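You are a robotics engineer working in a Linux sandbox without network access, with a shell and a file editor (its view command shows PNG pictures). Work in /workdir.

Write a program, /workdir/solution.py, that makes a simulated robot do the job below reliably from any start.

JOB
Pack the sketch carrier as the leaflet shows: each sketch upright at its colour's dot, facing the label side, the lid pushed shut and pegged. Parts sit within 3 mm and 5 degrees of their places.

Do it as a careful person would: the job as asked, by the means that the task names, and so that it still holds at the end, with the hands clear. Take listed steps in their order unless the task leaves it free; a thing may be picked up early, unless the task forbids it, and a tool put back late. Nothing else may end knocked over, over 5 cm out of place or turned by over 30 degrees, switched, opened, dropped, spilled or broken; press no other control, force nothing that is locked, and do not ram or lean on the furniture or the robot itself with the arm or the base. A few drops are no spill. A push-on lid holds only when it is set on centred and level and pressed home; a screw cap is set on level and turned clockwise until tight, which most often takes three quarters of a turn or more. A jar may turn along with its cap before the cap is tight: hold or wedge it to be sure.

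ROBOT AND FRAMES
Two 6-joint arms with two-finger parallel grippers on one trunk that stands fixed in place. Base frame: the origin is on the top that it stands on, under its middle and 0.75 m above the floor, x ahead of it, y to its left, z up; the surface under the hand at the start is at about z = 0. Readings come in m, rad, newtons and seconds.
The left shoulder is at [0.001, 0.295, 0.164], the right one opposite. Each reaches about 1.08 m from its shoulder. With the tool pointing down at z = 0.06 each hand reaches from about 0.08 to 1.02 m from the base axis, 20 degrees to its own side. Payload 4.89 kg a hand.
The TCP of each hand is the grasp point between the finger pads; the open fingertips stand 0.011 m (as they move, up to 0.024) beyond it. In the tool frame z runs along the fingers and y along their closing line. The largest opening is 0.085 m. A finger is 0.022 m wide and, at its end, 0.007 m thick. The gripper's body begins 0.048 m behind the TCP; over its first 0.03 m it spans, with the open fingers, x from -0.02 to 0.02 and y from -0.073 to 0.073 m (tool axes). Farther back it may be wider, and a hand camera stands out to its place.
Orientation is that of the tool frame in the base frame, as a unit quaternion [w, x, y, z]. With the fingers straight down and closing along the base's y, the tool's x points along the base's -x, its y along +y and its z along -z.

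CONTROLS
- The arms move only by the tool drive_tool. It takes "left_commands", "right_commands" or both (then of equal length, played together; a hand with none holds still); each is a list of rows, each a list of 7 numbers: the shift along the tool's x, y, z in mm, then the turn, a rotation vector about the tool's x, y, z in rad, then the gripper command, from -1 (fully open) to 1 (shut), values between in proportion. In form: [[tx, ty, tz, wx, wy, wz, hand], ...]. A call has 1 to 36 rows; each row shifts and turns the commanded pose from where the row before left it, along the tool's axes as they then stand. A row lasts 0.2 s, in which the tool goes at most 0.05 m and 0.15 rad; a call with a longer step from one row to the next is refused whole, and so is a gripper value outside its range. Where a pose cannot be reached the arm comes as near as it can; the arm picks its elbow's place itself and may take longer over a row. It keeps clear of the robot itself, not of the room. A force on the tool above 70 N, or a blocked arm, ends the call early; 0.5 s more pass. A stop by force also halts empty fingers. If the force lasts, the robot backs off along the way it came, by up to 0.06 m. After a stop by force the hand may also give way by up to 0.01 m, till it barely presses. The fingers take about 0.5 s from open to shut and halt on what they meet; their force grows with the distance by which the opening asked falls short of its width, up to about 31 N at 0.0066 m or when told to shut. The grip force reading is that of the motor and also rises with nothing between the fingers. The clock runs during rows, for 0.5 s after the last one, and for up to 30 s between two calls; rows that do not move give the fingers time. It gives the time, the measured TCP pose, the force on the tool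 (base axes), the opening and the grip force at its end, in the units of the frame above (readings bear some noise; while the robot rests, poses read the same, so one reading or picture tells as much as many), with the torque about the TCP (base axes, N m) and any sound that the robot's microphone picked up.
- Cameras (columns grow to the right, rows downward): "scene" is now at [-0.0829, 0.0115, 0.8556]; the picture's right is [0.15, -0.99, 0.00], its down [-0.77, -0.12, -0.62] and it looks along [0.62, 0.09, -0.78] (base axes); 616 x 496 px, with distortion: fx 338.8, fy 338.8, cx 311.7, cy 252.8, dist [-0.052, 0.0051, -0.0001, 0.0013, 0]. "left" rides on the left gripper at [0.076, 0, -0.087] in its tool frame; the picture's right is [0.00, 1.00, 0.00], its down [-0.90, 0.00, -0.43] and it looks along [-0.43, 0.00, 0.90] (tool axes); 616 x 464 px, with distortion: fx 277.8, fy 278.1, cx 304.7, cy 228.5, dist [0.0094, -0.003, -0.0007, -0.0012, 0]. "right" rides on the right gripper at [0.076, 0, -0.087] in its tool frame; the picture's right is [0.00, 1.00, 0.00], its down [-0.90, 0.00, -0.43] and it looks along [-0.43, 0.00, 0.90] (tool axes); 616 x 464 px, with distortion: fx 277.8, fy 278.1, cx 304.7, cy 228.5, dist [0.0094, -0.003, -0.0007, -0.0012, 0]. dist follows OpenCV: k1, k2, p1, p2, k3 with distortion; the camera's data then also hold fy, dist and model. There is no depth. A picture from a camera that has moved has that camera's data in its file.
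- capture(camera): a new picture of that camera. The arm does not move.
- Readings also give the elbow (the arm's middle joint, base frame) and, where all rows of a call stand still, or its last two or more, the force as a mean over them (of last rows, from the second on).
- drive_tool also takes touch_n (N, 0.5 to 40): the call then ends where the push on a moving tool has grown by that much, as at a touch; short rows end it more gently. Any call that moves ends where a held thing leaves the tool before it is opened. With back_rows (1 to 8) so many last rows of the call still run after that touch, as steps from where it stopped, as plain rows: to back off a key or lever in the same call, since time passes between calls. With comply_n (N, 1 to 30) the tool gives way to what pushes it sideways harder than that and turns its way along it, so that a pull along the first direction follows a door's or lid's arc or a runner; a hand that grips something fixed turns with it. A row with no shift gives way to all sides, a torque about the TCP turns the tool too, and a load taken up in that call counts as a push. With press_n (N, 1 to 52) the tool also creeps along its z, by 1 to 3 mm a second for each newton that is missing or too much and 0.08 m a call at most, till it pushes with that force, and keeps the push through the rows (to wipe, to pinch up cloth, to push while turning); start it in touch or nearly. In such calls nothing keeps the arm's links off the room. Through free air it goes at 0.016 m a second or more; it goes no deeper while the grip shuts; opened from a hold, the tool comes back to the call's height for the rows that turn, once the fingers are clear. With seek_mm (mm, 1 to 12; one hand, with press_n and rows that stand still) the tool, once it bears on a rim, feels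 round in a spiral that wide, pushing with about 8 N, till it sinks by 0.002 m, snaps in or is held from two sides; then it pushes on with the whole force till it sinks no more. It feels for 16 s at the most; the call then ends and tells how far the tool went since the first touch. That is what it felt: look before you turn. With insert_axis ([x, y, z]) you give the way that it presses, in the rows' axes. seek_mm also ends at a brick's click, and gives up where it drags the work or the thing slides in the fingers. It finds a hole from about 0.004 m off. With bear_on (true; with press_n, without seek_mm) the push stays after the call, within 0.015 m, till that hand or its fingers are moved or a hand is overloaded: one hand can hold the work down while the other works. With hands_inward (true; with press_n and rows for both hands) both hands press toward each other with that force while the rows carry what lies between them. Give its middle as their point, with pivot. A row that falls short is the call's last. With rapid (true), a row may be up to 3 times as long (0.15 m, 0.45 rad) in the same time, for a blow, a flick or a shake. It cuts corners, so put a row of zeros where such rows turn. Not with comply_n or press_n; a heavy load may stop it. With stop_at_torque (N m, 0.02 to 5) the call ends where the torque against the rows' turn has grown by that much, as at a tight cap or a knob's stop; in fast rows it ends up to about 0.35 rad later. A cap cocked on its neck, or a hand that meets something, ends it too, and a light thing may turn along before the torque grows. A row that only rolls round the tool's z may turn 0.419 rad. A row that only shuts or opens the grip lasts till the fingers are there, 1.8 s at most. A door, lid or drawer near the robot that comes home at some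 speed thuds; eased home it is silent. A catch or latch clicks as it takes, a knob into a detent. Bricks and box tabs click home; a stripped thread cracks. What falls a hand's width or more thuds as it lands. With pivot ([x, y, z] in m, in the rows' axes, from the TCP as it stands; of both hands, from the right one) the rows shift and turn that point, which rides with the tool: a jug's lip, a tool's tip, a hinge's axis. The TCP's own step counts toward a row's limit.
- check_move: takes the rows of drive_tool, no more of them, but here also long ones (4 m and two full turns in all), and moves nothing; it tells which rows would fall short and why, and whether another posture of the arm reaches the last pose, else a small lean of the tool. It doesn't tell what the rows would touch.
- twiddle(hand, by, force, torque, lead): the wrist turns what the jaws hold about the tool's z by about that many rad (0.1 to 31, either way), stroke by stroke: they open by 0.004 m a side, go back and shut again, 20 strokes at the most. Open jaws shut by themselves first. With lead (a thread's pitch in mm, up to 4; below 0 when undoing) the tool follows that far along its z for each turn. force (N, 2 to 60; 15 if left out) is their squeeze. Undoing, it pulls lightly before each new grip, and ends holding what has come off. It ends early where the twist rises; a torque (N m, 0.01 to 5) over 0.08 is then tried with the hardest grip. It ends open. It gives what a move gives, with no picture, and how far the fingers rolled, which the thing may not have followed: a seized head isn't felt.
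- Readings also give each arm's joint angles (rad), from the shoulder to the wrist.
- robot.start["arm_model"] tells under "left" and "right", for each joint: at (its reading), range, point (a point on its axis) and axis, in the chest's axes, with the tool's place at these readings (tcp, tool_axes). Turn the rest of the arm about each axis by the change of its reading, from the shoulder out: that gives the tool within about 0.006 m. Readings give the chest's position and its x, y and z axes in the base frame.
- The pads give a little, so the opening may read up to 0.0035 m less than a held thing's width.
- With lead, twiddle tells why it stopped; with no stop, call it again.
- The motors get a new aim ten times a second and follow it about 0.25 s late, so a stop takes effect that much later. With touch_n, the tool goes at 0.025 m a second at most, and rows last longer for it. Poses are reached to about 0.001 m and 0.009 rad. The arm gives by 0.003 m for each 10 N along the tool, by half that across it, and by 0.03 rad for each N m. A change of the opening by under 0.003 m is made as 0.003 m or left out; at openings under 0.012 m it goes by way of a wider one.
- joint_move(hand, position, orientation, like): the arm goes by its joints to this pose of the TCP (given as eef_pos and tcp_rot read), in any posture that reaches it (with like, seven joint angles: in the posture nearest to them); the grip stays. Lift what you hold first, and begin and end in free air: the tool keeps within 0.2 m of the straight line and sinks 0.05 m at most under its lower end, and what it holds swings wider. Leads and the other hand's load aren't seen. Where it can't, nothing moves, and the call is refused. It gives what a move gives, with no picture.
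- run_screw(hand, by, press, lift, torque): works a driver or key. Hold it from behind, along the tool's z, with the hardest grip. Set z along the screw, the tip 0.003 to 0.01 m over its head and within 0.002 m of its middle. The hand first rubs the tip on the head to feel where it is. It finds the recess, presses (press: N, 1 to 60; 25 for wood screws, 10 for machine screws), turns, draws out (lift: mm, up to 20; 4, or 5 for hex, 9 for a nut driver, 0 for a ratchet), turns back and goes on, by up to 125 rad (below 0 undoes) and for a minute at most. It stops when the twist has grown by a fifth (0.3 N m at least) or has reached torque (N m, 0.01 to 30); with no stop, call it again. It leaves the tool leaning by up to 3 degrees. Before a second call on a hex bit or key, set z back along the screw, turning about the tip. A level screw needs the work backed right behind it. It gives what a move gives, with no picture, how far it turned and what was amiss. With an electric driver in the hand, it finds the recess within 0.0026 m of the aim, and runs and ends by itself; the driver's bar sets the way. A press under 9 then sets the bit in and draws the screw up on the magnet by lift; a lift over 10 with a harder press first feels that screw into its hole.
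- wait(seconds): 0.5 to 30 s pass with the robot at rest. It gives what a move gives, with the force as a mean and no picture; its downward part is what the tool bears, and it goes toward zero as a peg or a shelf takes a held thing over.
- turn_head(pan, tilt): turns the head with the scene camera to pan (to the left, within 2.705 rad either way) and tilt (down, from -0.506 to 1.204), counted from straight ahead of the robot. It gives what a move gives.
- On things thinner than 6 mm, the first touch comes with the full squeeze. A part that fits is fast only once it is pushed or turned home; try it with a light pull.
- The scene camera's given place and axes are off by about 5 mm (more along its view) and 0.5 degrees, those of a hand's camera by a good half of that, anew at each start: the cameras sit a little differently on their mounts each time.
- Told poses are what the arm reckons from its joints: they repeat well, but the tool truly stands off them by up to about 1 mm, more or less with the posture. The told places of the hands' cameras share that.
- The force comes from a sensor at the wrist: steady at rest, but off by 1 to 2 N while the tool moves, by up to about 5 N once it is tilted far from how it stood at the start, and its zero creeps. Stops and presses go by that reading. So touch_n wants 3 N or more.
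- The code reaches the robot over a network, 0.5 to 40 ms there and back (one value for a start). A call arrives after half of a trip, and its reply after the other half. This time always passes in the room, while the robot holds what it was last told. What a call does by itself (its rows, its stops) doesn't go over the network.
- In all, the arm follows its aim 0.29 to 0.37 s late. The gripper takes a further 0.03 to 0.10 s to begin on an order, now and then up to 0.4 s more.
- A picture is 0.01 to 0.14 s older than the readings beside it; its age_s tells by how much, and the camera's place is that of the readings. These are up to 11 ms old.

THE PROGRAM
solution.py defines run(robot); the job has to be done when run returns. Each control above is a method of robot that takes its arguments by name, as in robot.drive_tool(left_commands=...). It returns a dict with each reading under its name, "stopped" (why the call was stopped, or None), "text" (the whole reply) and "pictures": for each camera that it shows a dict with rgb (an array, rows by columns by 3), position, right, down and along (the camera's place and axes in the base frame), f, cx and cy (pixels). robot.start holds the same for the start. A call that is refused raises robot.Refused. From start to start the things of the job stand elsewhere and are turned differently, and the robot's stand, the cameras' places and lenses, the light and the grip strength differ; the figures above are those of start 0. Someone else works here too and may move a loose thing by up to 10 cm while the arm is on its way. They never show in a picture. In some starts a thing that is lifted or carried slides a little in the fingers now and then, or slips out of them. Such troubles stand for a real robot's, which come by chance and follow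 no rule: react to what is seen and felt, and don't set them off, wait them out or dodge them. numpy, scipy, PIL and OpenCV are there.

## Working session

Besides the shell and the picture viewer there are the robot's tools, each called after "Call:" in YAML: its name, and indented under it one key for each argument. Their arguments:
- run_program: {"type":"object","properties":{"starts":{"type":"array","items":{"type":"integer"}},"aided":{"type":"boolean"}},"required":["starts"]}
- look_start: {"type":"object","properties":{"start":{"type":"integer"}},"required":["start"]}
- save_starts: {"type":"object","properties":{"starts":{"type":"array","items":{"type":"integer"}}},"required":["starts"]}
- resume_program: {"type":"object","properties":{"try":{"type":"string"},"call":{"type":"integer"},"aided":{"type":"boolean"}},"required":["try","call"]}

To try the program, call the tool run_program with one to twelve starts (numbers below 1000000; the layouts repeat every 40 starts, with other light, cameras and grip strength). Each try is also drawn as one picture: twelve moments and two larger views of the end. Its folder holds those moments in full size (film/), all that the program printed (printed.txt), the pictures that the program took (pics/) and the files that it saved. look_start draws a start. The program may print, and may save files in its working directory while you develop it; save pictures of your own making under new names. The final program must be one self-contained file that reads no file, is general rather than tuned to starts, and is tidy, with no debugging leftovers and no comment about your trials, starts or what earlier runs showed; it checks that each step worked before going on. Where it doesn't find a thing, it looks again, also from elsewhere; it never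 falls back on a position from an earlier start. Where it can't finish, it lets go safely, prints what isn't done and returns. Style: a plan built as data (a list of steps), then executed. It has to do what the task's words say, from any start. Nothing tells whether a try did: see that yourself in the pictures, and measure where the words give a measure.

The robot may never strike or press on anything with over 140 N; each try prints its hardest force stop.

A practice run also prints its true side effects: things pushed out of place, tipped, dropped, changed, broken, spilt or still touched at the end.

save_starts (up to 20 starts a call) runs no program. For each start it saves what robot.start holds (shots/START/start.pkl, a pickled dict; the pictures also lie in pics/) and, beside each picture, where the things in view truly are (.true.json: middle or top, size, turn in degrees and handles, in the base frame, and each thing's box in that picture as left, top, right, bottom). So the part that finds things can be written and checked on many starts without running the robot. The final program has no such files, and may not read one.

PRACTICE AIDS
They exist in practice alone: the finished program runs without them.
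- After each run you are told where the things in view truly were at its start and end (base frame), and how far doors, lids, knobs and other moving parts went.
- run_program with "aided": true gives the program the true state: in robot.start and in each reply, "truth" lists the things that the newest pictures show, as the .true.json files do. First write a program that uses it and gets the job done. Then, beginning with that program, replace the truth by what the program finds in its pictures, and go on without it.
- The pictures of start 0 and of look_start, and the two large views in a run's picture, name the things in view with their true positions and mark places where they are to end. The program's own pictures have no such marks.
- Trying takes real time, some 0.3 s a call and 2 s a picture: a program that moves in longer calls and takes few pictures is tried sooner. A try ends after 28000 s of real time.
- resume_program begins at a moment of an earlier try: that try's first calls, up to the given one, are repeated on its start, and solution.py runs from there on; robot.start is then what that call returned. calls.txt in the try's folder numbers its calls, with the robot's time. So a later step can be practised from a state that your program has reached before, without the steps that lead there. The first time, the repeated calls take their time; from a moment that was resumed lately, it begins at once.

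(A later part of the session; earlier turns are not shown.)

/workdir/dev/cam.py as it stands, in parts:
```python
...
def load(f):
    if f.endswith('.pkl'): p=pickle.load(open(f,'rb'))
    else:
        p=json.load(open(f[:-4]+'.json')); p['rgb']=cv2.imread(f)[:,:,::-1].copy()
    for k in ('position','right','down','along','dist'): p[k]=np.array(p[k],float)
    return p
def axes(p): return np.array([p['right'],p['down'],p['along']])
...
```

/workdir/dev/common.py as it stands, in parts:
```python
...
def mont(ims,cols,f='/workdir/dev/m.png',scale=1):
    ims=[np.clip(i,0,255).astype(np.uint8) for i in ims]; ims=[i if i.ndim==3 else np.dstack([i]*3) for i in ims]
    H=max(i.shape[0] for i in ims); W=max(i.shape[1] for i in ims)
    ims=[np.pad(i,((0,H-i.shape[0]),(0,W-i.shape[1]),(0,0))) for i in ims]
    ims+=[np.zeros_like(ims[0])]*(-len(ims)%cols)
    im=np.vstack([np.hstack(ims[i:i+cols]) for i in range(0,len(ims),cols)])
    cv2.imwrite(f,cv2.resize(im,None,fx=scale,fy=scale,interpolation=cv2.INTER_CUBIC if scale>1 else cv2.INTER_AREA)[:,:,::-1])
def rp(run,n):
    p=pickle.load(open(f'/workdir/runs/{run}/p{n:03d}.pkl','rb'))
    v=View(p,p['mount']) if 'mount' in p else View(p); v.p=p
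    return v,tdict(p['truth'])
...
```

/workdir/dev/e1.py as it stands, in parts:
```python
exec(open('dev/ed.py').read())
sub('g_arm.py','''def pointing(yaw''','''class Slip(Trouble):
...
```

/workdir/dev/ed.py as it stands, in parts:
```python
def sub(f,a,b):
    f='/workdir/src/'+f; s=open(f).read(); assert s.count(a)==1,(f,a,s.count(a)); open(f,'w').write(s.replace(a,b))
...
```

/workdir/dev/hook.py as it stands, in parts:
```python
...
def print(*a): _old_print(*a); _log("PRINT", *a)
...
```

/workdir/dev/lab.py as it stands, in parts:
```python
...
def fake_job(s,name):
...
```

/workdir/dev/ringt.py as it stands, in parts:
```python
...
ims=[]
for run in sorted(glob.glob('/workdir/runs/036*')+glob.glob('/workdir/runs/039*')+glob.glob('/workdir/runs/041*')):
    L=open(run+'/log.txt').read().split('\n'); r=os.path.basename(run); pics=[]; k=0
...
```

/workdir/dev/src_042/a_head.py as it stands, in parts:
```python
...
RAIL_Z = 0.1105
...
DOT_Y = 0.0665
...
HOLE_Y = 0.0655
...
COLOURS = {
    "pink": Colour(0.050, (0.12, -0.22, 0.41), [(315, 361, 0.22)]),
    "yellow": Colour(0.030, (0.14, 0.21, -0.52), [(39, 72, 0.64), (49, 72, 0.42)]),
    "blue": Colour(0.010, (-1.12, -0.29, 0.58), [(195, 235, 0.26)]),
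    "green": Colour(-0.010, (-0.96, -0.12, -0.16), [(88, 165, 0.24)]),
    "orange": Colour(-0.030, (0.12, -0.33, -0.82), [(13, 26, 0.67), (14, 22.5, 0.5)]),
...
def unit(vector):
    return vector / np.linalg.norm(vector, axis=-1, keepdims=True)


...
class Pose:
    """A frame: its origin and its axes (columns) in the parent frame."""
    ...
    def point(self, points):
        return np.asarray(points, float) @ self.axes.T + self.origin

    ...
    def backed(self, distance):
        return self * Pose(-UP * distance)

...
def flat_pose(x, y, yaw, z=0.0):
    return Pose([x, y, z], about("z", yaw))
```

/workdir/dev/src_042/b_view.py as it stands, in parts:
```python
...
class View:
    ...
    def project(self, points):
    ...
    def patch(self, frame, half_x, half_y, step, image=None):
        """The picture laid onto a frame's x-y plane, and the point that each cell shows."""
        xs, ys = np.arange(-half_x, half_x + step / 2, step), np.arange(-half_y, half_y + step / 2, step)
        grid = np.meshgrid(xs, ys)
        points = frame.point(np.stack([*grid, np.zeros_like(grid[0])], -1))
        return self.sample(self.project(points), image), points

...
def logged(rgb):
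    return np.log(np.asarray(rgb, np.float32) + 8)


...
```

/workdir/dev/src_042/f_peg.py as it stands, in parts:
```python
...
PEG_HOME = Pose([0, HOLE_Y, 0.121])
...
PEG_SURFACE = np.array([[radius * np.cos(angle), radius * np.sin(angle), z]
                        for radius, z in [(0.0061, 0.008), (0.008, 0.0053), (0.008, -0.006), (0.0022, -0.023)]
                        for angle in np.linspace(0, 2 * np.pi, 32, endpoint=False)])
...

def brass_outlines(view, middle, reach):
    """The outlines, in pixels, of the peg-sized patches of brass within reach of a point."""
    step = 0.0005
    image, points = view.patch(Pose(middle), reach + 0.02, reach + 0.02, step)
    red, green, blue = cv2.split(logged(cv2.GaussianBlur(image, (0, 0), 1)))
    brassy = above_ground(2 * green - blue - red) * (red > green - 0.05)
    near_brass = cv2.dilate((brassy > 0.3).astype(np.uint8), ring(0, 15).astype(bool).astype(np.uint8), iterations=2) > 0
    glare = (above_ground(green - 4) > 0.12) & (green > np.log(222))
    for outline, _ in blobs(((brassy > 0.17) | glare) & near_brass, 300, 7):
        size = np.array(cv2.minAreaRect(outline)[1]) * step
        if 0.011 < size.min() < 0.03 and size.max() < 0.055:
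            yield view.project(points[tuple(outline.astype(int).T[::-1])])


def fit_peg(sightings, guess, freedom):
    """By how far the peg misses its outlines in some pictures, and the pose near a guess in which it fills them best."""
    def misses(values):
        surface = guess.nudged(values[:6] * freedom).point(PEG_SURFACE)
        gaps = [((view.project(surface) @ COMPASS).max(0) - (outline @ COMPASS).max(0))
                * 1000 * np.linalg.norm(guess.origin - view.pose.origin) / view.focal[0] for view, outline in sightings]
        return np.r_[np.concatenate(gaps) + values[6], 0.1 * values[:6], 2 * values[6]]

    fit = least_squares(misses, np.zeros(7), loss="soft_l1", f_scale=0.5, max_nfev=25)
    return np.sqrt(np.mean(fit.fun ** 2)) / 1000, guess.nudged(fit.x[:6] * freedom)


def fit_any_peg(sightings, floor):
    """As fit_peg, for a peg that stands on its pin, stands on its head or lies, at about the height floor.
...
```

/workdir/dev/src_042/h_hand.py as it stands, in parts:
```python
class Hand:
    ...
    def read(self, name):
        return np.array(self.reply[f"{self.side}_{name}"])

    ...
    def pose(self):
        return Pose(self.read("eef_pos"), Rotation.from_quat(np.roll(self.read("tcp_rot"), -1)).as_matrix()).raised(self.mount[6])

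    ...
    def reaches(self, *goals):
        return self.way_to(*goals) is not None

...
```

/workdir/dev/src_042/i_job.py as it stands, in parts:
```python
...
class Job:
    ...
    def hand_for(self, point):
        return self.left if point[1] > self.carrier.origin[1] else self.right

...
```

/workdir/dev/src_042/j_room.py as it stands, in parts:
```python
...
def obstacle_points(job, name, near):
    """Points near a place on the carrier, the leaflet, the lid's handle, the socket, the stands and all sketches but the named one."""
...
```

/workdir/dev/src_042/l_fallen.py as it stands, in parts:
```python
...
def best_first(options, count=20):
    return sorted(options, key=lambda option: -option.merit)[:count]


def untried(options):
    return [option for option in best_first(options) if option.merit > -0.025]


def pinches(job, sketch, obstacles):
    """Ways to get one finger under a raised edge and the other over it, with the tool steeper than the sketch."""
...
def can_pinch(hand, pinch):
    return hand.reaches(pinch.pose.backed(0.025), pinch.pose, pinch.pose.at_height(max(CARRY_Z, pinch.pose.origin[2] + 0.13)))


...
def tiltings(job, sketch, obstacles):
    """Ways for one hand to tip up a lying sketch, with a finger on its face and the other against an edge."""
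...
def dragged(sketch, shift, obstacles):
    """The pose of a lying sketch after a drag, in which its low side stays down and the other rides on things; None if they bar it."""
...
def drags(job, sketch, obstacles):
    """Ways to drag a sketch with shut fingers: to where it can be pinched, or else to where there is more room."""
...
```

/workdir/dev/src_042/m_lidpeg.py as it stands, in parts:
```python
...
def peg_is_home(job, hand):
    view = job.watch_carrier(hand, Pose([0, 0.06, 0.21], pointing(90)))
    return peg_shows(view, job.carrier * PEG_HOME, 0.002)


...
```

```bash
cd /workdir; awk '/===== peg/{f++} f>=1' runs/043_start91/log.txt | grep  "locate_peg [rl]\|TOUCH\|sight_peg \[.*a\[\|PRINT\|peg_shows\|fit_carrier\|gap1[0-9]\." | cut -c1-200 | head -90; echo; awk '/===== peg/{f++} f>=1' runs/043_start88/log.txt | grep  "locate_peg [rl]\|TOUCH\|sight_peg \[.*a\[\|PRINT\|peg_shows" | cut -c1-200
```

```text
      sight_peg [ 728.1 -185.7   24.9] a[  0.   0. 100.]
      peg_shows True
      locate_peg right merit 33.4 open 26 axis [ 20.8   0.  -97.8] held [ 0.   0.  17.5] back [-15.2  14.2  97.8]
 354.0 r peg_lid/take_peg/take [ 725.4 -183.2   42.1] e[0.1 0.1 0.1] r[ 0.2 -0.   0.2] F[-0.5  0.   0. ] gap16.0  
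 356.2 r peg_lid/take_peg/lift [ 725.4 -183.2  240. ] e[-0.3  0.1 -0.2] r[ 0.2 -0.   0.2] F[-0.7 -0.4 -0.2] gap16.0  
 359.0 r peg_lid/insert_peg/watch_carrier [519.2 -28.6 215. ] e[-0.1 -0.7  0.2] r[0.2 0.  0.2] F[-0.1  0.1  0. ] gap16.0  
      fit_carrier 6 [ 520.6 -102.5    0. ] y1.4 t0.0,0.0
 360.8 r peg_lid/insert_peg [518.9 -33.4 188.1] e[-0.2 -0.4  0.2] r[0.1 0.2 0.2] F[-0.1  0.2 -0.4] gap16.0  
 362.1 r peg_lid/insert_peg [518.9 -33.4 168.1] e[ 0.1 -0.2  0.1] r[0.1 0.2 0.2] F[-0.6 -0.1  0.3] gap16.0  
 366.2 r peg_lid/insert_peg [518.9 -33.4 135.1] e[-0.1 -0.   5.9] r[0.1 0.2 0.2] F[-0.6 -0.1  1.2] gap16.0 TOUCH 
      fit_carrier 6 [ 520.6 -102.6    0. ] y1.3 t0.0,0.0
      peg_shows False
PRINT peg the lid: it isn't in its hole
      fit_carrier 6 [ 520.6 -102.7    0. ] y1.4 t0.0,0.0
      peg_shows False
      sight_peg [516.7 -37.7 123.9] a[41.9 -7.7 90.5]
      peg_shows True
      locate_peg right merit 34.2 open 26 axis [  8.7 -41.7 -90.5] held [ 0.   0.  17.5] back [ -0.  -0. 100.]
 420.2 r peg_lid/take_peg/take [516.7 -37.7 141.4] e[-0.1  0.4  0.9] r[-0.1  0.1  0.1] F[1.1 0.  1.5] gap16.0  
 422.1 r peg_lid/take_peg/lift [516.7 -37.7 271.4] e[-0.4 -0.1  0.8] r[ 0. -0.  0.] F[-0.4 -0.1 -0.3] gap16.0  
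 423.5 r peg_lid/insert_peg/watch_carrier [518.9 -27.7 215. ] e[ 0.6 -0.2  0.1] r[0. 0. 0.] F[ 0.1 -0.2 -0.3] gap16.0  
      fit_carrier 6 [ 519.4 -102.3    0. ] y1.9 t0.0,0.0
 424.5 r peg_lid/insert_peg [517.2 -35.1 188.4] e[-0.5  0.  -0.2] r[-0.  -0.1 -0.1] F[-0.2  0.4 -0.6] gap16.0  
 425.7 r peg_lid/insert_peg [517.2 -35.1 168.4] e[-0.3  0.1  0. ] r[-0.  -0.2 -0.1] F[ 0.  -0.9 -0.3] gap16.0  
 428.6 r peg_lid/insert_peg [517.2 -35.1 135.4] e[-0.1  0.6 18.4] r[-0.  -0.2 -0.1] F[ 0.2  1.  -0.3] gap16.0 TOUCH 
 429.6 r peg_lid/insert_peg [517.2 -35.1 168.4] e[ 0.5 -0.5 -0.5] r[-0.   0.2 -0.1] F[ 0.1  0.  -0.5] gap16.0  
 430.6 r peg_lid/insert_peg [517.2 -36.8 168.4] e[ 0.4  0.  -0.6] r[ 0.   0.3 -0.1] F[ 0.3  0.2 -1. ] gap16.0  
 432.9 r peg_lid/insert_peg [517.2 -36.8 135.4] e[ 0.4  0.4 23.1] r[ 0.   0.3 -0.1] F[-0.1  0.2  0.4] gap16.0 TOUCH 
 433.7 r peg_lid/insert_peg [517.2 -36.8 168.4] e[-0.2 -0.8 -0.2] r[-0.  -0.2  0.4] F[ 0.2 -0.1 -0.9] gap16.0  
 434.7 r peg_lid/insert_peg [518.7 -36.  168.4] e[-0.6 -0.6 -0.5] r[-0.  -0.2  0.4] F[-0.3 -0.3 -0.3] gap16.0  
 437.1 r peg_lid/insert_peg [518.7 -36.  135.4] e[-0.3 -0.2 23.2] r[-0.  -0.2  0.4] F[0.  0.7 0.7] gap16.0 TOUCH 
 438.0 r peg_lid/insert_peg [518.7 -36.  168.4] e[-0.3 -0.4  0.5] r[ 0.1  0.1 -0.1] F[-0.2 -0.5 -1.1] gap16.0  
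 439.0 r peg_lid/insert_peg [518.7 -34.3 168.4] e[-0.5 -0.3  0.2] r[ 0.   0.2 -0.1] F[-0.4 -0.7 -0.8] gap16.0  
 441.8 r peg_lid/insert_peg [518.7 -34.3 135.4] e[-0.8  0.4 17.5] r[ 0.2  0.3 -0.1] F[-0.8  1.  -0.6] gap16.0 TOUCH 
 442.9 r peg_lid/insert_peg [518.7 -34.3 168.4] e[ 0.7 -0.3  1. ] r[-0.4 -0.2 -0.1] F[-0.2  0.  -0.7] gap16.0  
 443.9 r peg_lid/insert_peg [517.2 -33.4 168.4] e[0.3 0.1 0.5] r[-0.4 -0.2 -0.1] F[-0.1  0.3 -0.8] gap16.0  
 447.9 r peg_lid/insert_peg [517.2 -33.4 135.4] e[ 0.3 -0.6  6.9] r[ 0.  -0.2 -0.1] F[ 0.1 -0.8  1.3] gap16.0 TOUCH 
      fit_carrier 6 [ 519.3 -102.8    0. ] y1.9 t0.0,0.0
      peg_shows False
PRINT peg the lid: it isn't in its hole
      fit_carrier 6 [ 519.2 -102.7    0. ] y1.9 t0.0,0.0
      peg_shows False
      sight_peg [515.  -37.4 122.9] a[  0.   0. 100.]
      peg_shows False
      sight_peg [515.1 -37.4 122.9] a[  0.   0. 100.]
      peg_shows False
      sight_peg [515.9 -37.4 122.2] a[38.  -9.  92.1]
      peg_shows True
      locate_peg right merit 32.5 open 26 axis [ 10.2 -37.7 -92.1] held [ 0.   0.  17.5] back [ -0.  -0. 100.]
 528.2 r peg_lid/take_peg/take [515.9 -37.4 139.7] e[-0.1  0.8  0.1] r[-0.   0.2 -0.1] F[ 0.   0.1 -0.5] gap16.0  
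 530.0 r peg_lid/take_peg/lift [515.9 -37.4 269.7] e[ 0.2 -0.  -0.2] r[ 0.1  0.1 -0.1] F[ 0.6  0.2 -0.9] gap16.0  
 531.4 r peg_lid/insert_peg/watch_carrier [516.7 -27.8 215. ] e[-0.3  0.8  0.3] r[ 0.1  0.1 -0.1] F[ 0.3 -0.1 -0.2] gap16.0  
      fit_carrier 6 [ 518.7 -102.7    0. ] y2.4 t0.0,0.0
 532.4 r peg_lid/insert_peg [515.9 -35.3 188.4] e[-0.5 -0.3 -0.5] r[ 0.2 -0.   0.1] F[ 0.5 -0.2 -0.2] gap16.0  
 533.6 r peg_lid/insert_peg [515.9 -35.3 168.4] e[-0.3  0.2  0.1] r[ 0.1 -0.1  0.1] F[ 0.5 -0.2 -0.4] gap16.0  
 536.3 r peg_lid/insert_peg [515.9 -35.3 135.4] e[ 0.5  0.3 20.9] r[ 0.3 -0.1  0.1] F[0.4 0.2 0.9] gap16.0 TOUCH 
 537.3 r peg_lid/insert_peg [515.9 -35.3 168.4] e[-0.2 -0.7 -0.3] r[-0.3 -0.   0.1] F[ 0.6 -0.4 -0.7] gap16.0  
 538.3 r peg_lid/insert_peg [515.9 -37.  168.4] e[-0.5  0.1 -0.4] r[-0.3 -0.   0.1] F[ 0.6  0.  -0.5] gap16.0  
 540.9 r peg_lid/insert_peg [515.9 -37.  135.4] e[-0.5 -0.4 20.9] r[-0.3 -0.   0.1] F[0.4 0.1 1.1] gap16.0 TOUCH 
 541.9 r peg_lid/insert_peg [515.9 -37.  168.4] e[-0.3 -0.2 -0.2] r[ 0.3  0.  -0.4] F[-0.2  0.2 -0.9] gap16.0  
 542.9 r peg_lid/insert_peg [517.4 -36.2 168.4] e[ 0.2  0.1 -0.5] r[ 0.1  0.  -0.4] F[-0.6 -0.9 -0.8] gap16.0  
 545.5 r peg_lid/insert_peg [517.4 -36.2 135.4] e[-0.1  0.1 20.8] r[ 0.3  0.  -0.4] F[0.4 0.  0.5] gap16.0 TOUCH 
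 546.5 r peg_lid/insert_peg [517.4 -36.2 168.4] e[ 0.2 -0.1 -0.2] r[-0.3  0.1  0.1] F[ 0.2  0.  -0.9] gap16.0  
 547.5 r peg_lid/insert_peg [517.4 -34.5 168.4] e[ 0.5 -0.8 -0.6] r[-0.3  0.1  0.1] F[ 0.2 -0.3 -0.8] gap16.0  
 550.1 r peg_lid/insert_peg [517.4 -34.5 135.4] e[ 0.3 -0.4 20.6] r[-0.2  0.1  0.1] F[0.5 0.  1.4] gap16.0 TOUCH 
 551.1 r peg_lid/insert_peg [517.4 -34.5 168.4] e[-0.4 -0.2  0.6] r[0.3 0.1 0.1] F[-0.3 -0.2 -0.6] gap16.0  
 552.1 r peg_lid/insert_peg [515.9 -33.6 168.4] e[0.  0.1 0.3] r[0.3 0.1 0.1] F[ 0.3 -0.2 -0.3] gap16.0  
 556.4 r peg_lid/insert_peg [515.9 -33.6 135.4] e[-0.4  0.7  4.8] r[0.3 0.1 0.1] F[0.1 0.7 1.1] gap16.0 TOUCH 
      fit_carrier 6 [ 518.6 -102.6    0. ] y2.3 t0.0,0.0
      peg_shows False
PRINT peg the lid: it isn't in its hole
      fit_carrier 6 [ 518.5 -102.6    0. ] y2.3 t0.0,0.0
      peg_shows False
      sight_peg [514.5 -38.1 124.2] a[  0.   0. 100.]
      peg_shows False
      sight_peg [512.5 -37.4 121.6] a[  0.   0. 100.]
      peg_shows True
      locate_peg right merit 32.0 open 26 axis [   0.    0. -100.] held [ 0.   0.  17.5] back [ -0.  -0. 100.]
 635.8 r peg_lid/take_peg/take [512.5 -37.4 139.1] e[-0.   0.3  0.6] r[ 0.2  0.  -0. ] F[1.7 0.3 2.5] gap16.0  
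 637.6 r peg_lid/take_peg/lift [512.5 -37.4 269.1] e[-0.8  0.1  0.4] r[ 0.2  0.1 -0.2] F[ 0.  -0.3 -0.6] gap16.0  
 639.1 r peg_lid/insert_peg/watch_carrier [515.5 -27.6 215. ] e[-0.2  0.2 -0.2] r[ 0.  -0.2 -0.2] F[ 0.1 -0.1 -0.4] gap16.0  
      fit_carrier 6 [ 516.3 -102.5    0. ] y3.3 t0.0,0.0
 640.0 r peg_lid/insert_peg [512.5 -37.1 188.5] e[ 0.3  0.2 -0.3] r[ 0.  -0.2 -0.2] F[ 0.7 -0.3 -0.1] gap16.0  
 641.2 r peg_lid/insert_peg [512.5 -37.1 168.5] e[ 0.4 -0.8 -0.3] r[ 0.  -0.2 -0.2] F[-0.2  0.1  0. ] gap16.0  
 645.3 r peg_lid/insert_peg [512.5 -37.1 135.5] e[0.2 0.2 4.1] r[ 0.  -0.2 -0.2] F[-0.6 -0.3  7. ] gap16.0  
      fit_carrier 6 [ 516.7 -102.5    0. ] y3.2 t0.0,0.0
      peg_shows False
PRINT peg the lid: it isn't in its hole
      fit_carrier 6 [ 516.7 -102.4    0. ] y3.2 t0.0,0.0
      peg_shows False

      sight_peg [ 670.  -159.5   25.3] a[  0.   0. 100.]
      peg_shows True
      locate_peg right merit 34.9 open 26 axis [ 20.8   0.  -97.8] held [-0.   0.  17.5] back [-15.5  13.8  97.8]
 430.5 r peg_lid/insert_peg [474.3 -31.3 135.1] e[ 0.3 -0.1  6.2] r[-0.1 -0.1  0.2] F[-0.7  0.6  0.9] gap15.6 TOUCH 
      peg_shows True
PRINT The carrier is packed, shut and pegged.
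```

```bash
cd /workdir; grep "PIC.*peg_is_home" runs/043_start91/log.txt | awk '{printf $2","}'; echo; cd dev; cat > pegh.py <<'E'
from common import *
import re
r='043_start91'; L=open(f'/workdir/runs/{r}/log.txt').read().split('\n'); ims=[]
for i,l in enumerate(L):
    if l.startswith('   PIC') and 'peg_is_home' in l:
        n=int(l.split()[1]); v,_=rp(r,n); nums=[float(x) for x in re.findall(r'-?\d+\.?\d*',L[i+1])]
        car=flat_pose(nums[1]/1000,nums[2]/1000,nums[4]); peg=car*PEG_HOME
        os_=list(brass_outlines(v,peg.origin,0.02)); c=v.project(peg.origin).astype(int)
        im=cv2.resize(v.rgb[c[1]-40:c[1]+40,c[0]-40:c[0]+40],None,fx=4,fy=4,interpolation=cv2.INTER_CUBIC)
        for o in os_:
            cv2.polylines(im,[((o-c+40+0.5)*4).astype(np.int32)],True,(255,0,0),1)
            m,p=fit_peg([(v,o)],peg,0.01*np.array([1,1,0,0,0,0])); print(n,'%.2f'%(m*1000),(p.origin-peg.origin)*1000)
        cv2.polylines(im,[cv2.convexHull(((v.project(peg.point(PEG_SURFACE))-c+40.5)*4).astype(np.int32))],True,(0,255,0),1)
        ims.append(im)
mont(ims,5)
E
python3 pegh.py
```

```text
52,53,60,61,74,75,87,88,98,99,109,110,117,
52 1.25 [-2.71 -0.24  0.  ]
53 1.33 [-2.83 -0.23  0.  ]
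60 1.34 [-1.88  0.12  0.  ]
61 1.32 [-2.09 -0.07  0.  ]
74 1.29 [-2.65 -0.15  0.  ]
75 1.12 [-2.51  0.08  0.  ]
87 1.33 [-2.73 -0.47  0.  ]
88 1.32 [-2.72 -0.52  0.  ]
98 1.45 [-2.78  0.22  0.  ]
99 1.35 [-2.7   0.15  0.  ]
109 1.38 [-1.95  0.37  0.  ]
110 1.24 [-1.91  0.32  0.  ]
117 0.89 [-1.56 -0.24  0.  ]
```

View /workdir/dev/m.png

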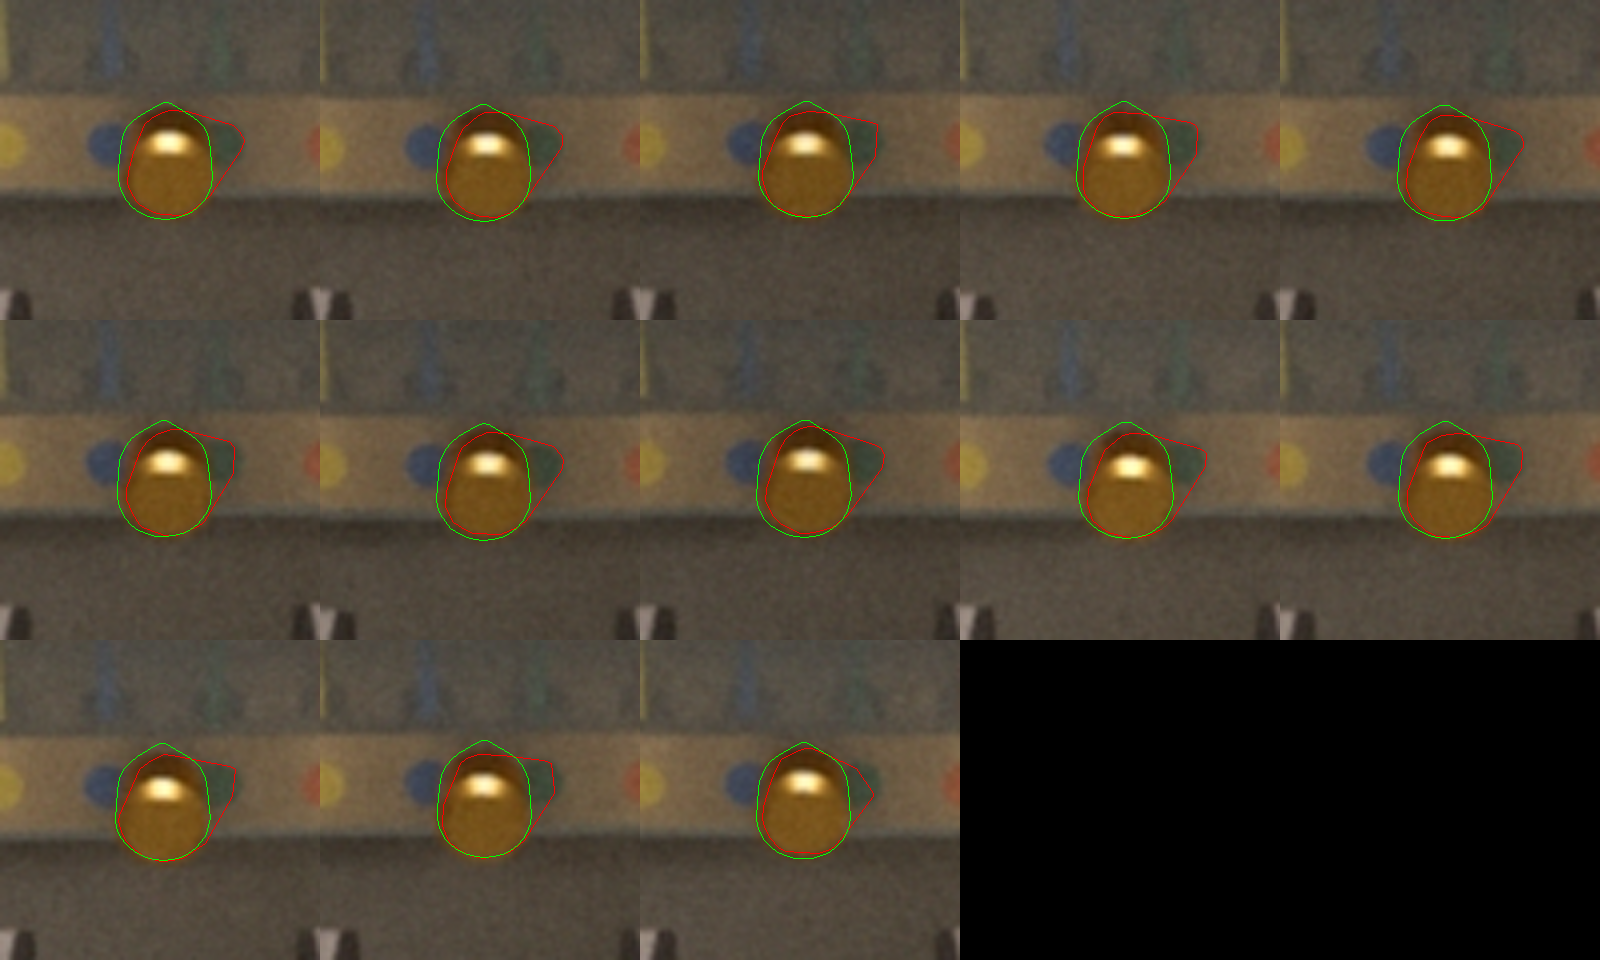

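```bash
cd /workdir/dev; cat > pegc.py <<'E'
from common import *
import re
D=[]
for run in sorted(glob.glob('/workdir/runs/036*')+glob.glob('/workdir/runs/043*')+glob.glob('/workdir/runs/041*')+glob.glob('/workdir/runs/039*')):
    r=os.path.basename(run); L=open(run+'/log.txt').read().split('\n')
    for i,l in enumerate(L):
        if l.startswith('   PIC') and 'peg_is_home' in l and 'None' not in L[i+1]:
            n=int(l.split()[1]); nums=[float(x) for x in re.findall(r'-?\d+\.?\d*',L[i+1])]
            D.append((r,n,flat_pose(nums[1]/1000,nums[2]/1000,nums[4]),L[i+2].strip()))
pickle.dump([(r,n,c.origin,c.axes,s) for r,n,c,s in D],open('peghome.pkl','wb'))
seen=set()
for r,n,car,s in D:
    if r in seen: continue
    seen.add(r)
    v,_=rp(r,n)
    def rg(p,h=0.002):
        im=logged(v.patch(car*Pose(p),h,h,0.0005)[0]).reshape(-1,3); return np.median(im[:,0]-im[:,1]), np.median(2*im[:,1]-im[:,0]-im[:,2])
    print(r,n,s,'brass %.2f %.2f'%rg([0,HOLE_Y,0.129],0.004),'green %.2f %.2f'%rg([-0.011,DOT_Y,RAIL_Z]),'wood %.2f %.2f'%rg([-0.02,DOT_Y,RAIL_Z]))
E
python3 pegc.py
```

```text
036_start39 55 peg_shows True brass 0.29 0.64 green -0.18 0.35 wood 0.10 0.14
036_start41 52 peg_shows True brass 0.28 0.71 green -0.19 0.43 wood 0.10 0.19
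036_start44 52 peg_shows True brass 0.20 0.68 green -0.30 0.48 wood 0.03 0.20
036_start47 52 peg_shows True brass 0.33 0.63 green -0.12 0.34 wood 0.16 0.13
036_start49 52 peg_shows True brass 0.28 0.67 green -0.15 0.34 wood 0.10 0.14
036_start61 52 peg_shows True brass 0.25 0.68 green -0.26 0.43 wood 0.08 0.15
036_start62 52 peg_shows True brass 0.28 0.56 green -0.21 0.36 wood 0.12 0.06
036_start63 52 peg_shows True brass 0.27 0.68 green -0.25 0.48 wood 0.10 0.18
036_start64 52 peg_shows False brass 0.10 0.15 green -0.26 0.53 wood 0.13 0.16
036_start70 56 peg_shows True brass 0.33 0.66 green -0.15 0.37 wood 0.14 0.13
036_start78 52 peg_shows True brass 0.23 0.63 green -0.19 0.32 wood 0.05 0.12
039_start38 19 peg_shows True brass 0.32 0.69 green -0.14 0.37 wood 0.13 0.15
041_start38 30 peg_shows False brass 0.26 0.66 green -0.31 0.58 wood 0.09 0.21
043_start81 72 peg_shows True brass 0.31 0.64 green -0.16 0.38 wood 0.15 0.14
043_start82 74 peg_shows False brass 0.08 0.12 green -0.35 0.62 wood 0.13 0.14
043_start83 52 peg_shows True brass 0.29 0.66 green -0.18 0.39 wood 0.11 0.14
043_start84 58 peg_shows True brass 0.31 0.68 green -0.14 0.37 wood 0.12 0.17
043_start85 54 peg_shows False brass 0.06 0.16 green -0.25 0.48 wood 0.09 0.17
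043_start86 53 peg_shows True brass 0.23 0.60 green -0.23 0.34 wood 0.05 0.11
043_start87 52 peg_shows True brass 0.23 0.64 green -0.26 0.43 wood 0.06 0.14
043_start88 65 peg_shows True brass 0.27 0.65 green -0.19 0.37 wood 0.09 0.15
043_start89 52 peg_shows True brass 0.21 0.65 green -0.27 0.40 wood 0.03 0.16
043_start90 52 peg_shows True brass 0.25 0.65 green -0.23 0.41 wood 0.08 0.15
043_start91 52 peg_shows False brass 0.34 0.62 green -0.10 0.33 wood 0.17 0.09
```

```bash
cd /workdir/dev; cat > pegd.py <<'E'
from common import *
import re,inspect
src=open('/workdir/src/f_peg.py').read(); i=src.index('def brass_outlines'); j=src.index('def fit_peg')
V={}
for t in ('- 0.05','+ 0.04','+ 0.08'):
    g=dict(globals()); exec(src[i:j].replace('green - 0.05','green '+t),g); V[t]=g['brass_outlines']
for r,n,o,a,s in pickle.load(open('peghome.pkl','rb')):
    v,_=rp(r,n); peg=Pose(o,a)*PEG_HOME; out=[]
    for t,f in V.items():
        F=[fit_peg([(v,o)],peg,0.01*np.array([1,1,0,0,0,0])) for o in f(v,peg.origin,0.02)]
        out.append(' '.join('%.2f/%.1f'%(m*1000,np.linalg.norm(p.origin-peg.origin)*1000) for m,p in F[:1]) or '-')
    if out!=['-']*3: print(r,n,s[10:],out)
print()
for run in sorted(glob.glob('/workdir/runs/036*')+glob.glob('/workdir/runs/043*')+glob.glob('/workdir/runs/041*')+glob.glob('/workdir/runs/033*')):
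    L=open(run+'/log.txt').read().split('\n'); r=os.path.basename(run); pics=[]; k=0
    for l in L:
        if l.startswith('   PIC') and 'sight_peg' in l: pics.append(int(l.split()[1]))
        if l.strip().startswith('sight_peg') and 'None' not in l and k<3:
            k+=1; near=np.array([float(x) for x in re.findall(r'-?\d+\.?\d*',l)][:3])/1000; out=[]
            vs=[rp(r,n)[0] for n in pics[-2:]]
            for t,f in V.items():
                S=[(v,o) for v in vs for o in list(f(v,near,0.02))[:1]]
                if len(S)==2:
                    m,p=fit_any_peg(S,0.011 if near[2]<0.08 else 0.1135); out.append('%.2f %s %.0f'%(m*1000,np.round((p.origin-near)*1000,1),p.axes[2,2]*100))
                else: out.append('-')
            print(r,pics[-1],round(near[2]*1000),' | '.join(out))
E
python3 pegd.py
```

```text
036_start39 55 True ['0.52/0.9', '0.42/0.9', '0.40/1.0']
036_start41 52 True ['0.40/1.0', '0.35/1.0', '0.35/1.0']
036_start44 52 True ['0.40/1.2', '0.38/1.3', '0.38/1.3']
036_start47 52 True ['0.90/1.8', '0.44/1.3', '0.43/1.3']
036_start49 52 True ['0.45/1.8', '0.37/1.7', '0.37/1.7']
036_start61 52 True ['0.35/1.3', '0.34/1.2', '0.34/1.2']
036_start62 52 True ['0.45/0.5', '0.36/0.4', '0.34/0.4']
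036_start63 52 True ['0.48/1.1', '0.40/1.1', '0.39/1.1']
036_start70 56 True ['0.67/1.2', '0.33/0.5', '0.32/0.5']
036_start78 52 True ['0.36/1.8', '0.35/1.8', '0.34/1.8']
039_start38 19 True ['0.45/1.4', '0.34/1.3', '0.34/1.3']
039_start38 35 True ['0.41/1.5', '0.34/1.4', '0.31/1.3']
039_start38 42 True ['0.45/1.0', '0.35/0.9', '0.34/0.9']
039_start38 49 False ['0.74/3.4', '0.68/3.3', '0.68/3.2']
039_start38 50 False ['0.83/3.1', '0.76/3.0', '0.75/2.9']
039_start38 57 False ['0.76/2.4', '0.73/2.3', '0.71/2.3']
039_start38 58 False ['0.74/2.5', '0.71/2.4', '0.70/2.4']
039_start38 65 False ['0.84/2.4', '0.75/2.3', '0.75/2.2']
039_start38 66 False ['0.82/2.4', '0.73/2.3', '0.73/2.3']
039_start38 73 False ['0.78/3.2', '0.72/3.2', '0.72/3.1']
039_start38 74 False ['0.77/3.1', '0.74/3.1', '0.73/3.1']
039_start38 81 False ['0.74/2.9', '0.70/2.9', '0.71/2.9']
041_start38 30 False ['0.53/2.1', '0.36/1.7', '0.36/1.7']
041_start38 31 True ['0.47/1.9', '0.32/1.7', '0.30/1.7']
043_start81 72 True ['0.68/1.8', '0.29/1.4', '0.28/1.4']
043_start82 80 True ['0.69/1.3', '0.41/1.1', '0.37/1.1']
043_start83 52 True ['0.47/0.8', '0.36/0.7', '0.36/0.7']
043_start84 58 True ['0.49/1.3', '0.38/1.3', '0.37/1.3']
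043_start85 64 True ['0.33/1.3', '0.29/1.2', '0.28/1.2']
043_start86 53 True ['0.42/1.0', '0.37/0.9', '0.37/0.8']
043_start87 52 True ['0.47/1.5', '0.39/1.4', '0.39/1.4']
043_start88 65 True ['0.42/0.9', '0.33/0.8', '0.32/0.8']
043_start89 52 True ['0.43/0.8', '0.43/0.8', '0.41/0.8']
043_start90 52 True ['0.42/0.5', '0.34/0.4', '0.33/0.3']
043_start91 52 False ['1.25/2.7', '0.43/1.5', '0.43/1.5']
043_start91 53 False ['1.33/2.8', '0.48/1.6', '0.41/1.5']
043_start91 60 False ['1.34/1.9', '0.45/0.9', '0.43/0.9']
043_start91 61 False ['1.32/2.1', '0.38/0.9', '0.35/0.9']
043_start91 74 False ['1.29/2.7', '0.45/1.5', '0.42/1.5']
043_start91 75 False ['1.12/2.5', '0.50/1.7', '0.40/1.6']
043_start91 87 False ['1.33/2.8', '0.47/1.5', '0.47/1.5']
043_start91 88 False ['1.32/2.8', '0.48/1.5', '0.48/1.5']
043_start91 98 False ['1.45/2.8', '0.54/1.8', '0.45/1.7']
043_start91 99 False ['1.35/2.7', '0.45/1.7', '0.44/1.7']
043_start91 109 False ['1.38/2.0', '0.42/1.3', '0.41/1.3']
043_start91 110 False ['1.24/1.9', '0.49/1.2', '0.42/1.2']
043_start91 117 True ['0.89/1.6', '0.38/0.9', '0.34/0.8']

033_start38 16 36 0.51 [ 0.1 -0.   0.1] 100 | 0.51 [ 0.1 -0.   0.1] 100 | 0.51 [ 0.1 -0.   0.1] 100
033_start38 23 19 0.46 [-0.1 -0.1  0. ] 0 | 0.46 [-0.1 -0.1  0. ] 0 | 0.46 [-0.1 -0.1  0. ] 0
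033_start38 28 19 0.47 [-0. -0.  0.] 0 | 0.47 [-0. -0.  0.] 0 | 0.47 [-0. -0.  0.] 0
036_start39 52 37 0.35 [-0.1  0.   0.1] 100 | 0.35 [-0.1  0.   0.1] 100 | 0.35 [-0.1  0.   0.1] 100
036_start41 49 36 0.41 [ 0.  -0.1 -0. ] 100 | 0.41 [ 0.  -0.1 -0. ] 100 | 0.42 [ 0. -0. -0.] 100
036_start44 49 36 0.32 [ 0.1  0.  -0.2] 100 | 0.32 [ 0.1  0.  -0.2] 100 | 0.33 [ 0.1  0.1 -0.2] 100
036_start47 49 36 0.37 [-0.   0.  -0.1] 100 | 0.37 [-0.   0.  -0.1] 100 | 0.37 [-0.   0.  -0.1] 100
036_start49 49 36 0.30 [0.  0.1 0. ] 100 | 0.30 [0.  0.1 0. ] 100 | 0.30 [0.  0.1 0. ] 100
036_start61 49 36 0.34 [-0.  0.  0.] 100 | 0.34 [-0.  0.  0.] 100 | 0.34 [-0.  0.  0.] 100
036_start62 49 26 0.38 [0.  0.  0.2] 100 | 0.38 [0.  0.  0.2] 100 | 0.38 [0.  0.  0.2] 100
036_start63 49 36 0.32 [ 0. -0.  0.] 100 | 0.32 [ 0. -0.  0.] 100 | 0.32 [ 0. -0.  0.] 100
036_start64 50 35 0.33 [ 0.1 -0.   0. ] 100 | 0.33 [ 0.1 -0.   0. ] 100 | 0.33 [ 0.1 -0.   0. ] 100
036_start64 55 19 0.75 [ 0.1 -0.   0. ] 0 | 0.75 [ 0.1 -0.   0. ] 0 | 0.75 [ 0.1 -0.   0. ] 0
036_start64 60 19 0.83 [ 0.  -0.1  0. ] 0 | 0.83 [ 0.  -0.1  0. ] 0 | 0.83 [ 0.  -0.1  0. ] 0
036_start70 53 36 0.37 [0.1 0.  0. ] 100 | 0.37 [0.1 0.  0. ] 100 | 0.37 [0.1 0.  0. ] 100
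036_start78 49 37 0.40 [-0.   0.   0.1] 100 | 0.40 [-0.   0.   0.1] 100 | 0.40 [-0.   0.   0.1] 100
041_start38 16 19 0.47 [-0.1  0.   0. ] -100 | 0.47 [-0.1  0.   0. ] -100 | 0.47 [-0.1  0.   0. ] -100
041_start38 20 19 0.52 [-0.  0.  0.] 0 | 0.52 [-0.  0.  0.] 0 | 0.52 [-0.  0.  0.] 0
041_start38 27 19 0.63 [-0. -0.  0.] 0 | 0.63 [-0. -0.  0.] 0 | 0.63 [-0. -0.  0.] 0
043_start81 69 36 0.30 [-0.  -0.   0.1] 100 | 0.30 [-0.  -0.   0.1] 100 | 0.30 [-0.  -0.   0.1] 100
043_start82 72 36 0.35 [-0.  -0.1  0.1] 100 | 0.35 [-0.  -0.1  0.1] 100 | 0.35 [-0.  -0.1  0.1] 100
043_start82 77 35 0.31 [-0.1 -0.1 -0. ] 100 | 0.31 [-0.1 -0.1 -0. ] 100 | 0.31 [-0.1 -0.1 -0. ] 100
043_start83 49 36 0.35 [ 0.   0.  -0.1] 100 | 0.35 [ 0.   0.  -0.1] 100 | 0.35 [ 0.   0.  -0.1] 100
043_start84 55 36 0.34 [ 0.1 -0.1 -0. ] 100 | 0.34 [ 0.1 -0.1 -0. ] 100 | 0.34 [ 0.1 -0.1 -0. ] 100
043_start85 52 36 0.30 [-0.  -0.   0.1] 100 | 0.30 [-0.  -0.   0.1] 100 | 0.30 [-0.  -0.   0.1] 100
043_start85 57 19 0.45 [ 0. -0.  0.] 0 | 0.45 [ 0. -0.  0.] 0 | 0.45 [ 0. -0.  0.] 0
043_start85 61 19 0.55 [-0.   0.1  0. ] 0 | 0.55 [-0.   0.1  0. ] 0 | 0.55 [-0.   0.1  0. ] 0
043_start86 50 36 0.35 [-0.   0.  -0.1] 100 | 0.35 [-0.   0.  -0.1] 100 | 0.35 [-0.   0.  -0.1] 100
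043_start87 49 36 0.32 [-0.1 -0.1  0. ] 100 | 0.32 [-0.1 -0.1  0. ] 100 | 0.32 [-0.1 -0.1  0. ] 100
043_start88 62 25 0.42 [-0.   0.   0.1] 100 | 0.42 [-0.   0.   0.1] 100 | 0.42 [-0.   0.   0.1] 100
043_start89 49 36 0.33 [-0.1 -0.1  0.1] 100 | 0.32 [-0.1 -0.   0. ] 100 | 0.34 [-0. -0.  0.] 100
043_start90 49 36 0.37 [-0.   0.1  0. ] 100 | 0.37 [-0.   0.1  0. ] 100 | 0.37 [-0.   0.1  0. ] 100
043_start91 49 25 0.32 [-0.  0.  0.] 100 | 0.32 [-0.  0.  0.] 100 | 0.32 [-0.  0.  0.] 100
043_start91 57 124 1.17 [0.1 0.  0. ] 90 | 0.46 [ 0.5  0.1 -0.6] 100 | 0.42 [ 0.6  0.  -0.4] 100
043_start91 65 123 1.09 [ 0.  -0.   0.1] 100 | 0.43 [1.  0.1 0. ] 100 | 0.42 [ 1.   0.1 -0. ] 100
```

```bash
cd /workdir; cat > /tmp/e.py <<'E'
exec(open('dev/ed.py').read())
sub('f_peg.py','(red > green - 0.05)','(red > green + 0.06)')
sub('m_lidpeg.py','job.carrier * PEG_HOME, 0.002)','job.carrier * PEG_HOME, 0.003)')
E
python3 /tmp/e.py; cd dev; cat > t80.py <<'E'
from lab import *
job=fake_job(0,'blue'); 
for h in (job.left,job.right): h.arm.leaflet_x=job.carrier.origin[0]-0.29
print(job.carrier.origin, {k:v.origin for k,v in job.stands.items()})
job.stands['blue']=flat_pose(0.4519,-0.2208,0,0.056)
n=np.array([-.306,0,.952]); top=np.array([-.95,.061,-.306]); top=unit(top-n*(top@n)); n=unit(n)
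sk=Pose([0.4081,-0.2193,0.0202],np.c_[n,np.cross(top,n),top])
ob=obstacle_points(job,'blue',sk.origin)
ps=list(pinches(job,sk,ob)); print(len(ps))
for p in best_first(ps): print(round(p.merit*1000,1),p.pose.origin*1000,-p.pose.axes[:,2],p.opening,can_pinch(job.right,p))
ds=list(drags(job,sk,ob)); print('drags',len(ds))
for d in best_first(ds): print(round(d.merit*1000,1),d.press.origin*1000,(d.end.origin-d.press.origin)*1000,job.right.reaches(d.press,d.end))
E
python3 t80.py; python3 show.py 3 1 043_start80:41,42,43
```

```text
[0.52 0.01 0.  ] {'blue': array([ 0.45, -0.22,  0.06]), 'pink': array([ 0.56, -0.22,  0.06]), 'orange': array([ 0.67, -0.22,  0.06]), 'yellow': array([0.45, 0.35, 0.06]), 'green': array([0.56, 0.35, 0.06]), 'purple': array([0.67, 0.35, 0.06])}
0
drags 0
```

View /workdir/dev/m.png

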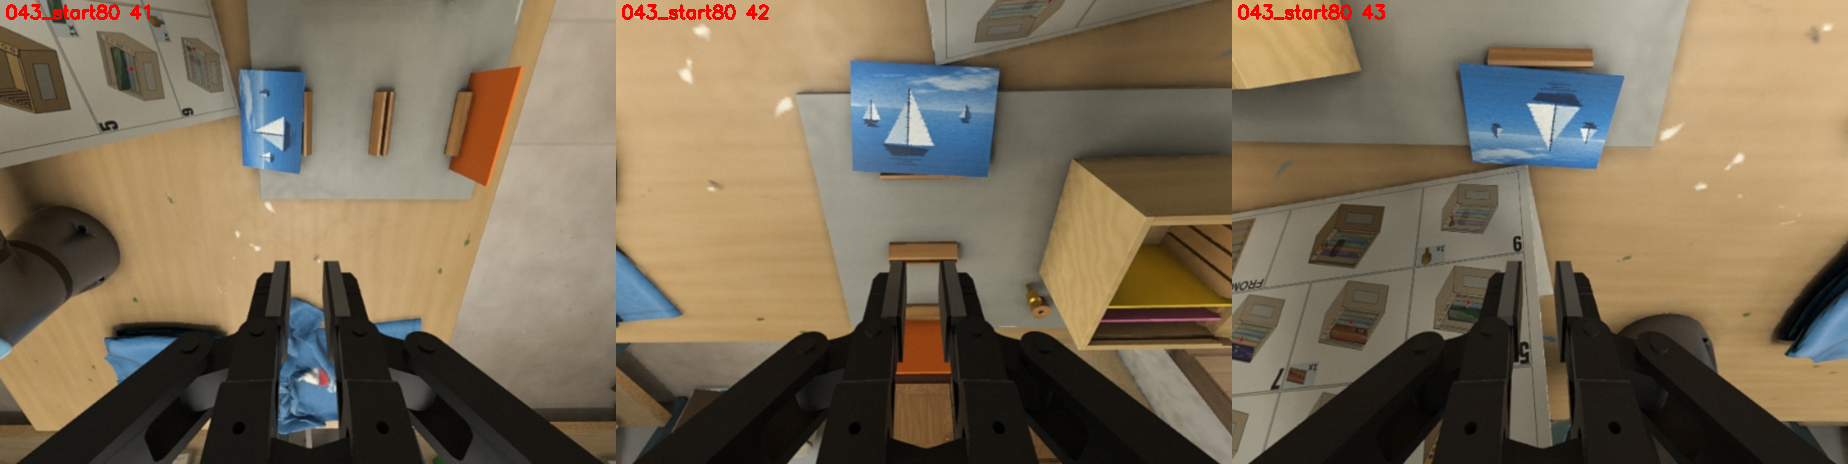

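```bash
cd /workdir/dev; cat > fam.py <<'E'
from lab import *
import sys
rng=np.random.default_rng(int(sys.argv[1]))
def leaning(stand,side,over,dy,yaw,flip):
    # rests on the stand's top edge, `over` of it sticks out beyond that edge
    L=0.09-over; prop=np.array([0.008,0.0325]); 
    th=np.arcsin((0.0325-0.0125)/L)
    low=prop[0]+L*np.cos(th)
    edge=(0.066 if side<0 else 9) if stand.origin[0]<job.carrier.origin[0]-0.03 else (0.044 if side>0 and stand.origin[0]>job.carrier.origin[0]+0.1 else 9)
    if low>edge:
        th=min(np.arctan2(0.02,edge-prop[0]),np.arcsin(0.031/L))
    d=np.array([np.cos(th),-np.sin(th)]); c=prop+d*(0.045-over)
    n=np.array([side*np.sin(th),0,np.cos(th)]); top=np.array([side*d[0],0,d[1]])*flip
    return flat_pose(stand.origin[0],stand.origin[1]+dy,yaw)*Pose([side*c[0],0,c[1]],np.c_[n,np.cross(top,n),top])
def solve(job,name,sk,depth=0):
    ob=obstacle_points(job,name,sk.origin)
    for p in untried(pinches(job,sk,ob)):
        if can_pinch(job.hand_for(p.pose.backed(0.2).origin),p): return 'P%.0f'%(p.merit*1000)
    if sk.axes[2,0]>0.99 and untried(tiltings(job,sk,ob)): return 'T'
    if depth==2: return 'FAIL'
    hand=job.hand_for(sk.origin)
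    d=next((d for d in best_first(drags(job,sk,ob)) if hand.reaches(d.press,d.end)),None)
    if d is None: return 'FAIL'
    sh=(d.end.origin-d.press.origin)*[1,1,0]
    e=dragged(sk,sh,ob)
    return 'D'+solve(job,name,e,depth+1) if e is not None else 'D?'
R=[]
for k in range(int(sys.argv[2])):
    name=list(COLOURS)[k%6]; s=[0,1,2,3,8,9][rng.integers(6)]
    job=fake_job(s,name)
    for h in (job.left,job.right): h.arm.leaflet_x=job.carrier.origin[0]-0.29
    a=(rng.choice([-1,1]),rng.uniform(0,0.035),rng.normal()*0.008,rng.normal()*4,1)
    sk=leaning(job.stands[name],*a); r=solve(job,name,sk); R.append(r)
    if r[0]!='P' or float(r[1:])<-8: print(s,name,a[0],'over %.0f dy %.0f yaw %.0f'%(a[1]*1000,a[2]*1000,a[3]),'slope %.0f'%np.degrees(np.arccos(sk.axes[2,0])),r,flush=True)
print('fail',sum('FAIL' in r for r in R),'drag',sum(r[0]=='D' for r in R),'of',len(R))
E
ls ../shots | tr '\n' ' '; time python3 fam.py 0 72
```

```text
0 1 10 11 12 13 14 15 16 17 19 2 20 21 22 23 24 25 26 27 28 29 3 30 31 32 33 34 35 36 37 38 39 4 5 6 7 8 9 9 pink 1 over 9 dy 5 yaw 0 slope 14 DP4
2 purple -1 over 4 dy -5 yaw 1 slope 14 P-15
8 yellow 1 over 2 dy -10 yaw 2 slope 13 DP2
3 green -1 over 7 dy 14 yaw -2 slope 14 DP4
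0 purple -1 over 4 dy 0 yaw 3 slope 13 DP2
1 yellow 1 over 8 dy -11 yaw 1 slope 14 DP4
0 yellow -1 over 3 dy -2 yaw 0 slope 19 DP3
3 pink 1 over 11 dy 9 yaw 0 slope 15 DP4
0 pink 1 over 0 dy -2 yaw 7 slope 13 DP4
3 yellow 1 over 11 dy -4 yaw 2 slope 15 DP4
8 orange -1 over 2 dy -4 yaw 6 slope 13 DP2
2 yellow 1 over 2 dy 14 yaw 1 slope 13 DDP4
1 yellow 1 over 5 dy -11 yaw -3 slope 14 DP4
fail 0 drag 12 of 72
real	1m10.174s
user	1m9.801s
sys	0m0.479s
```

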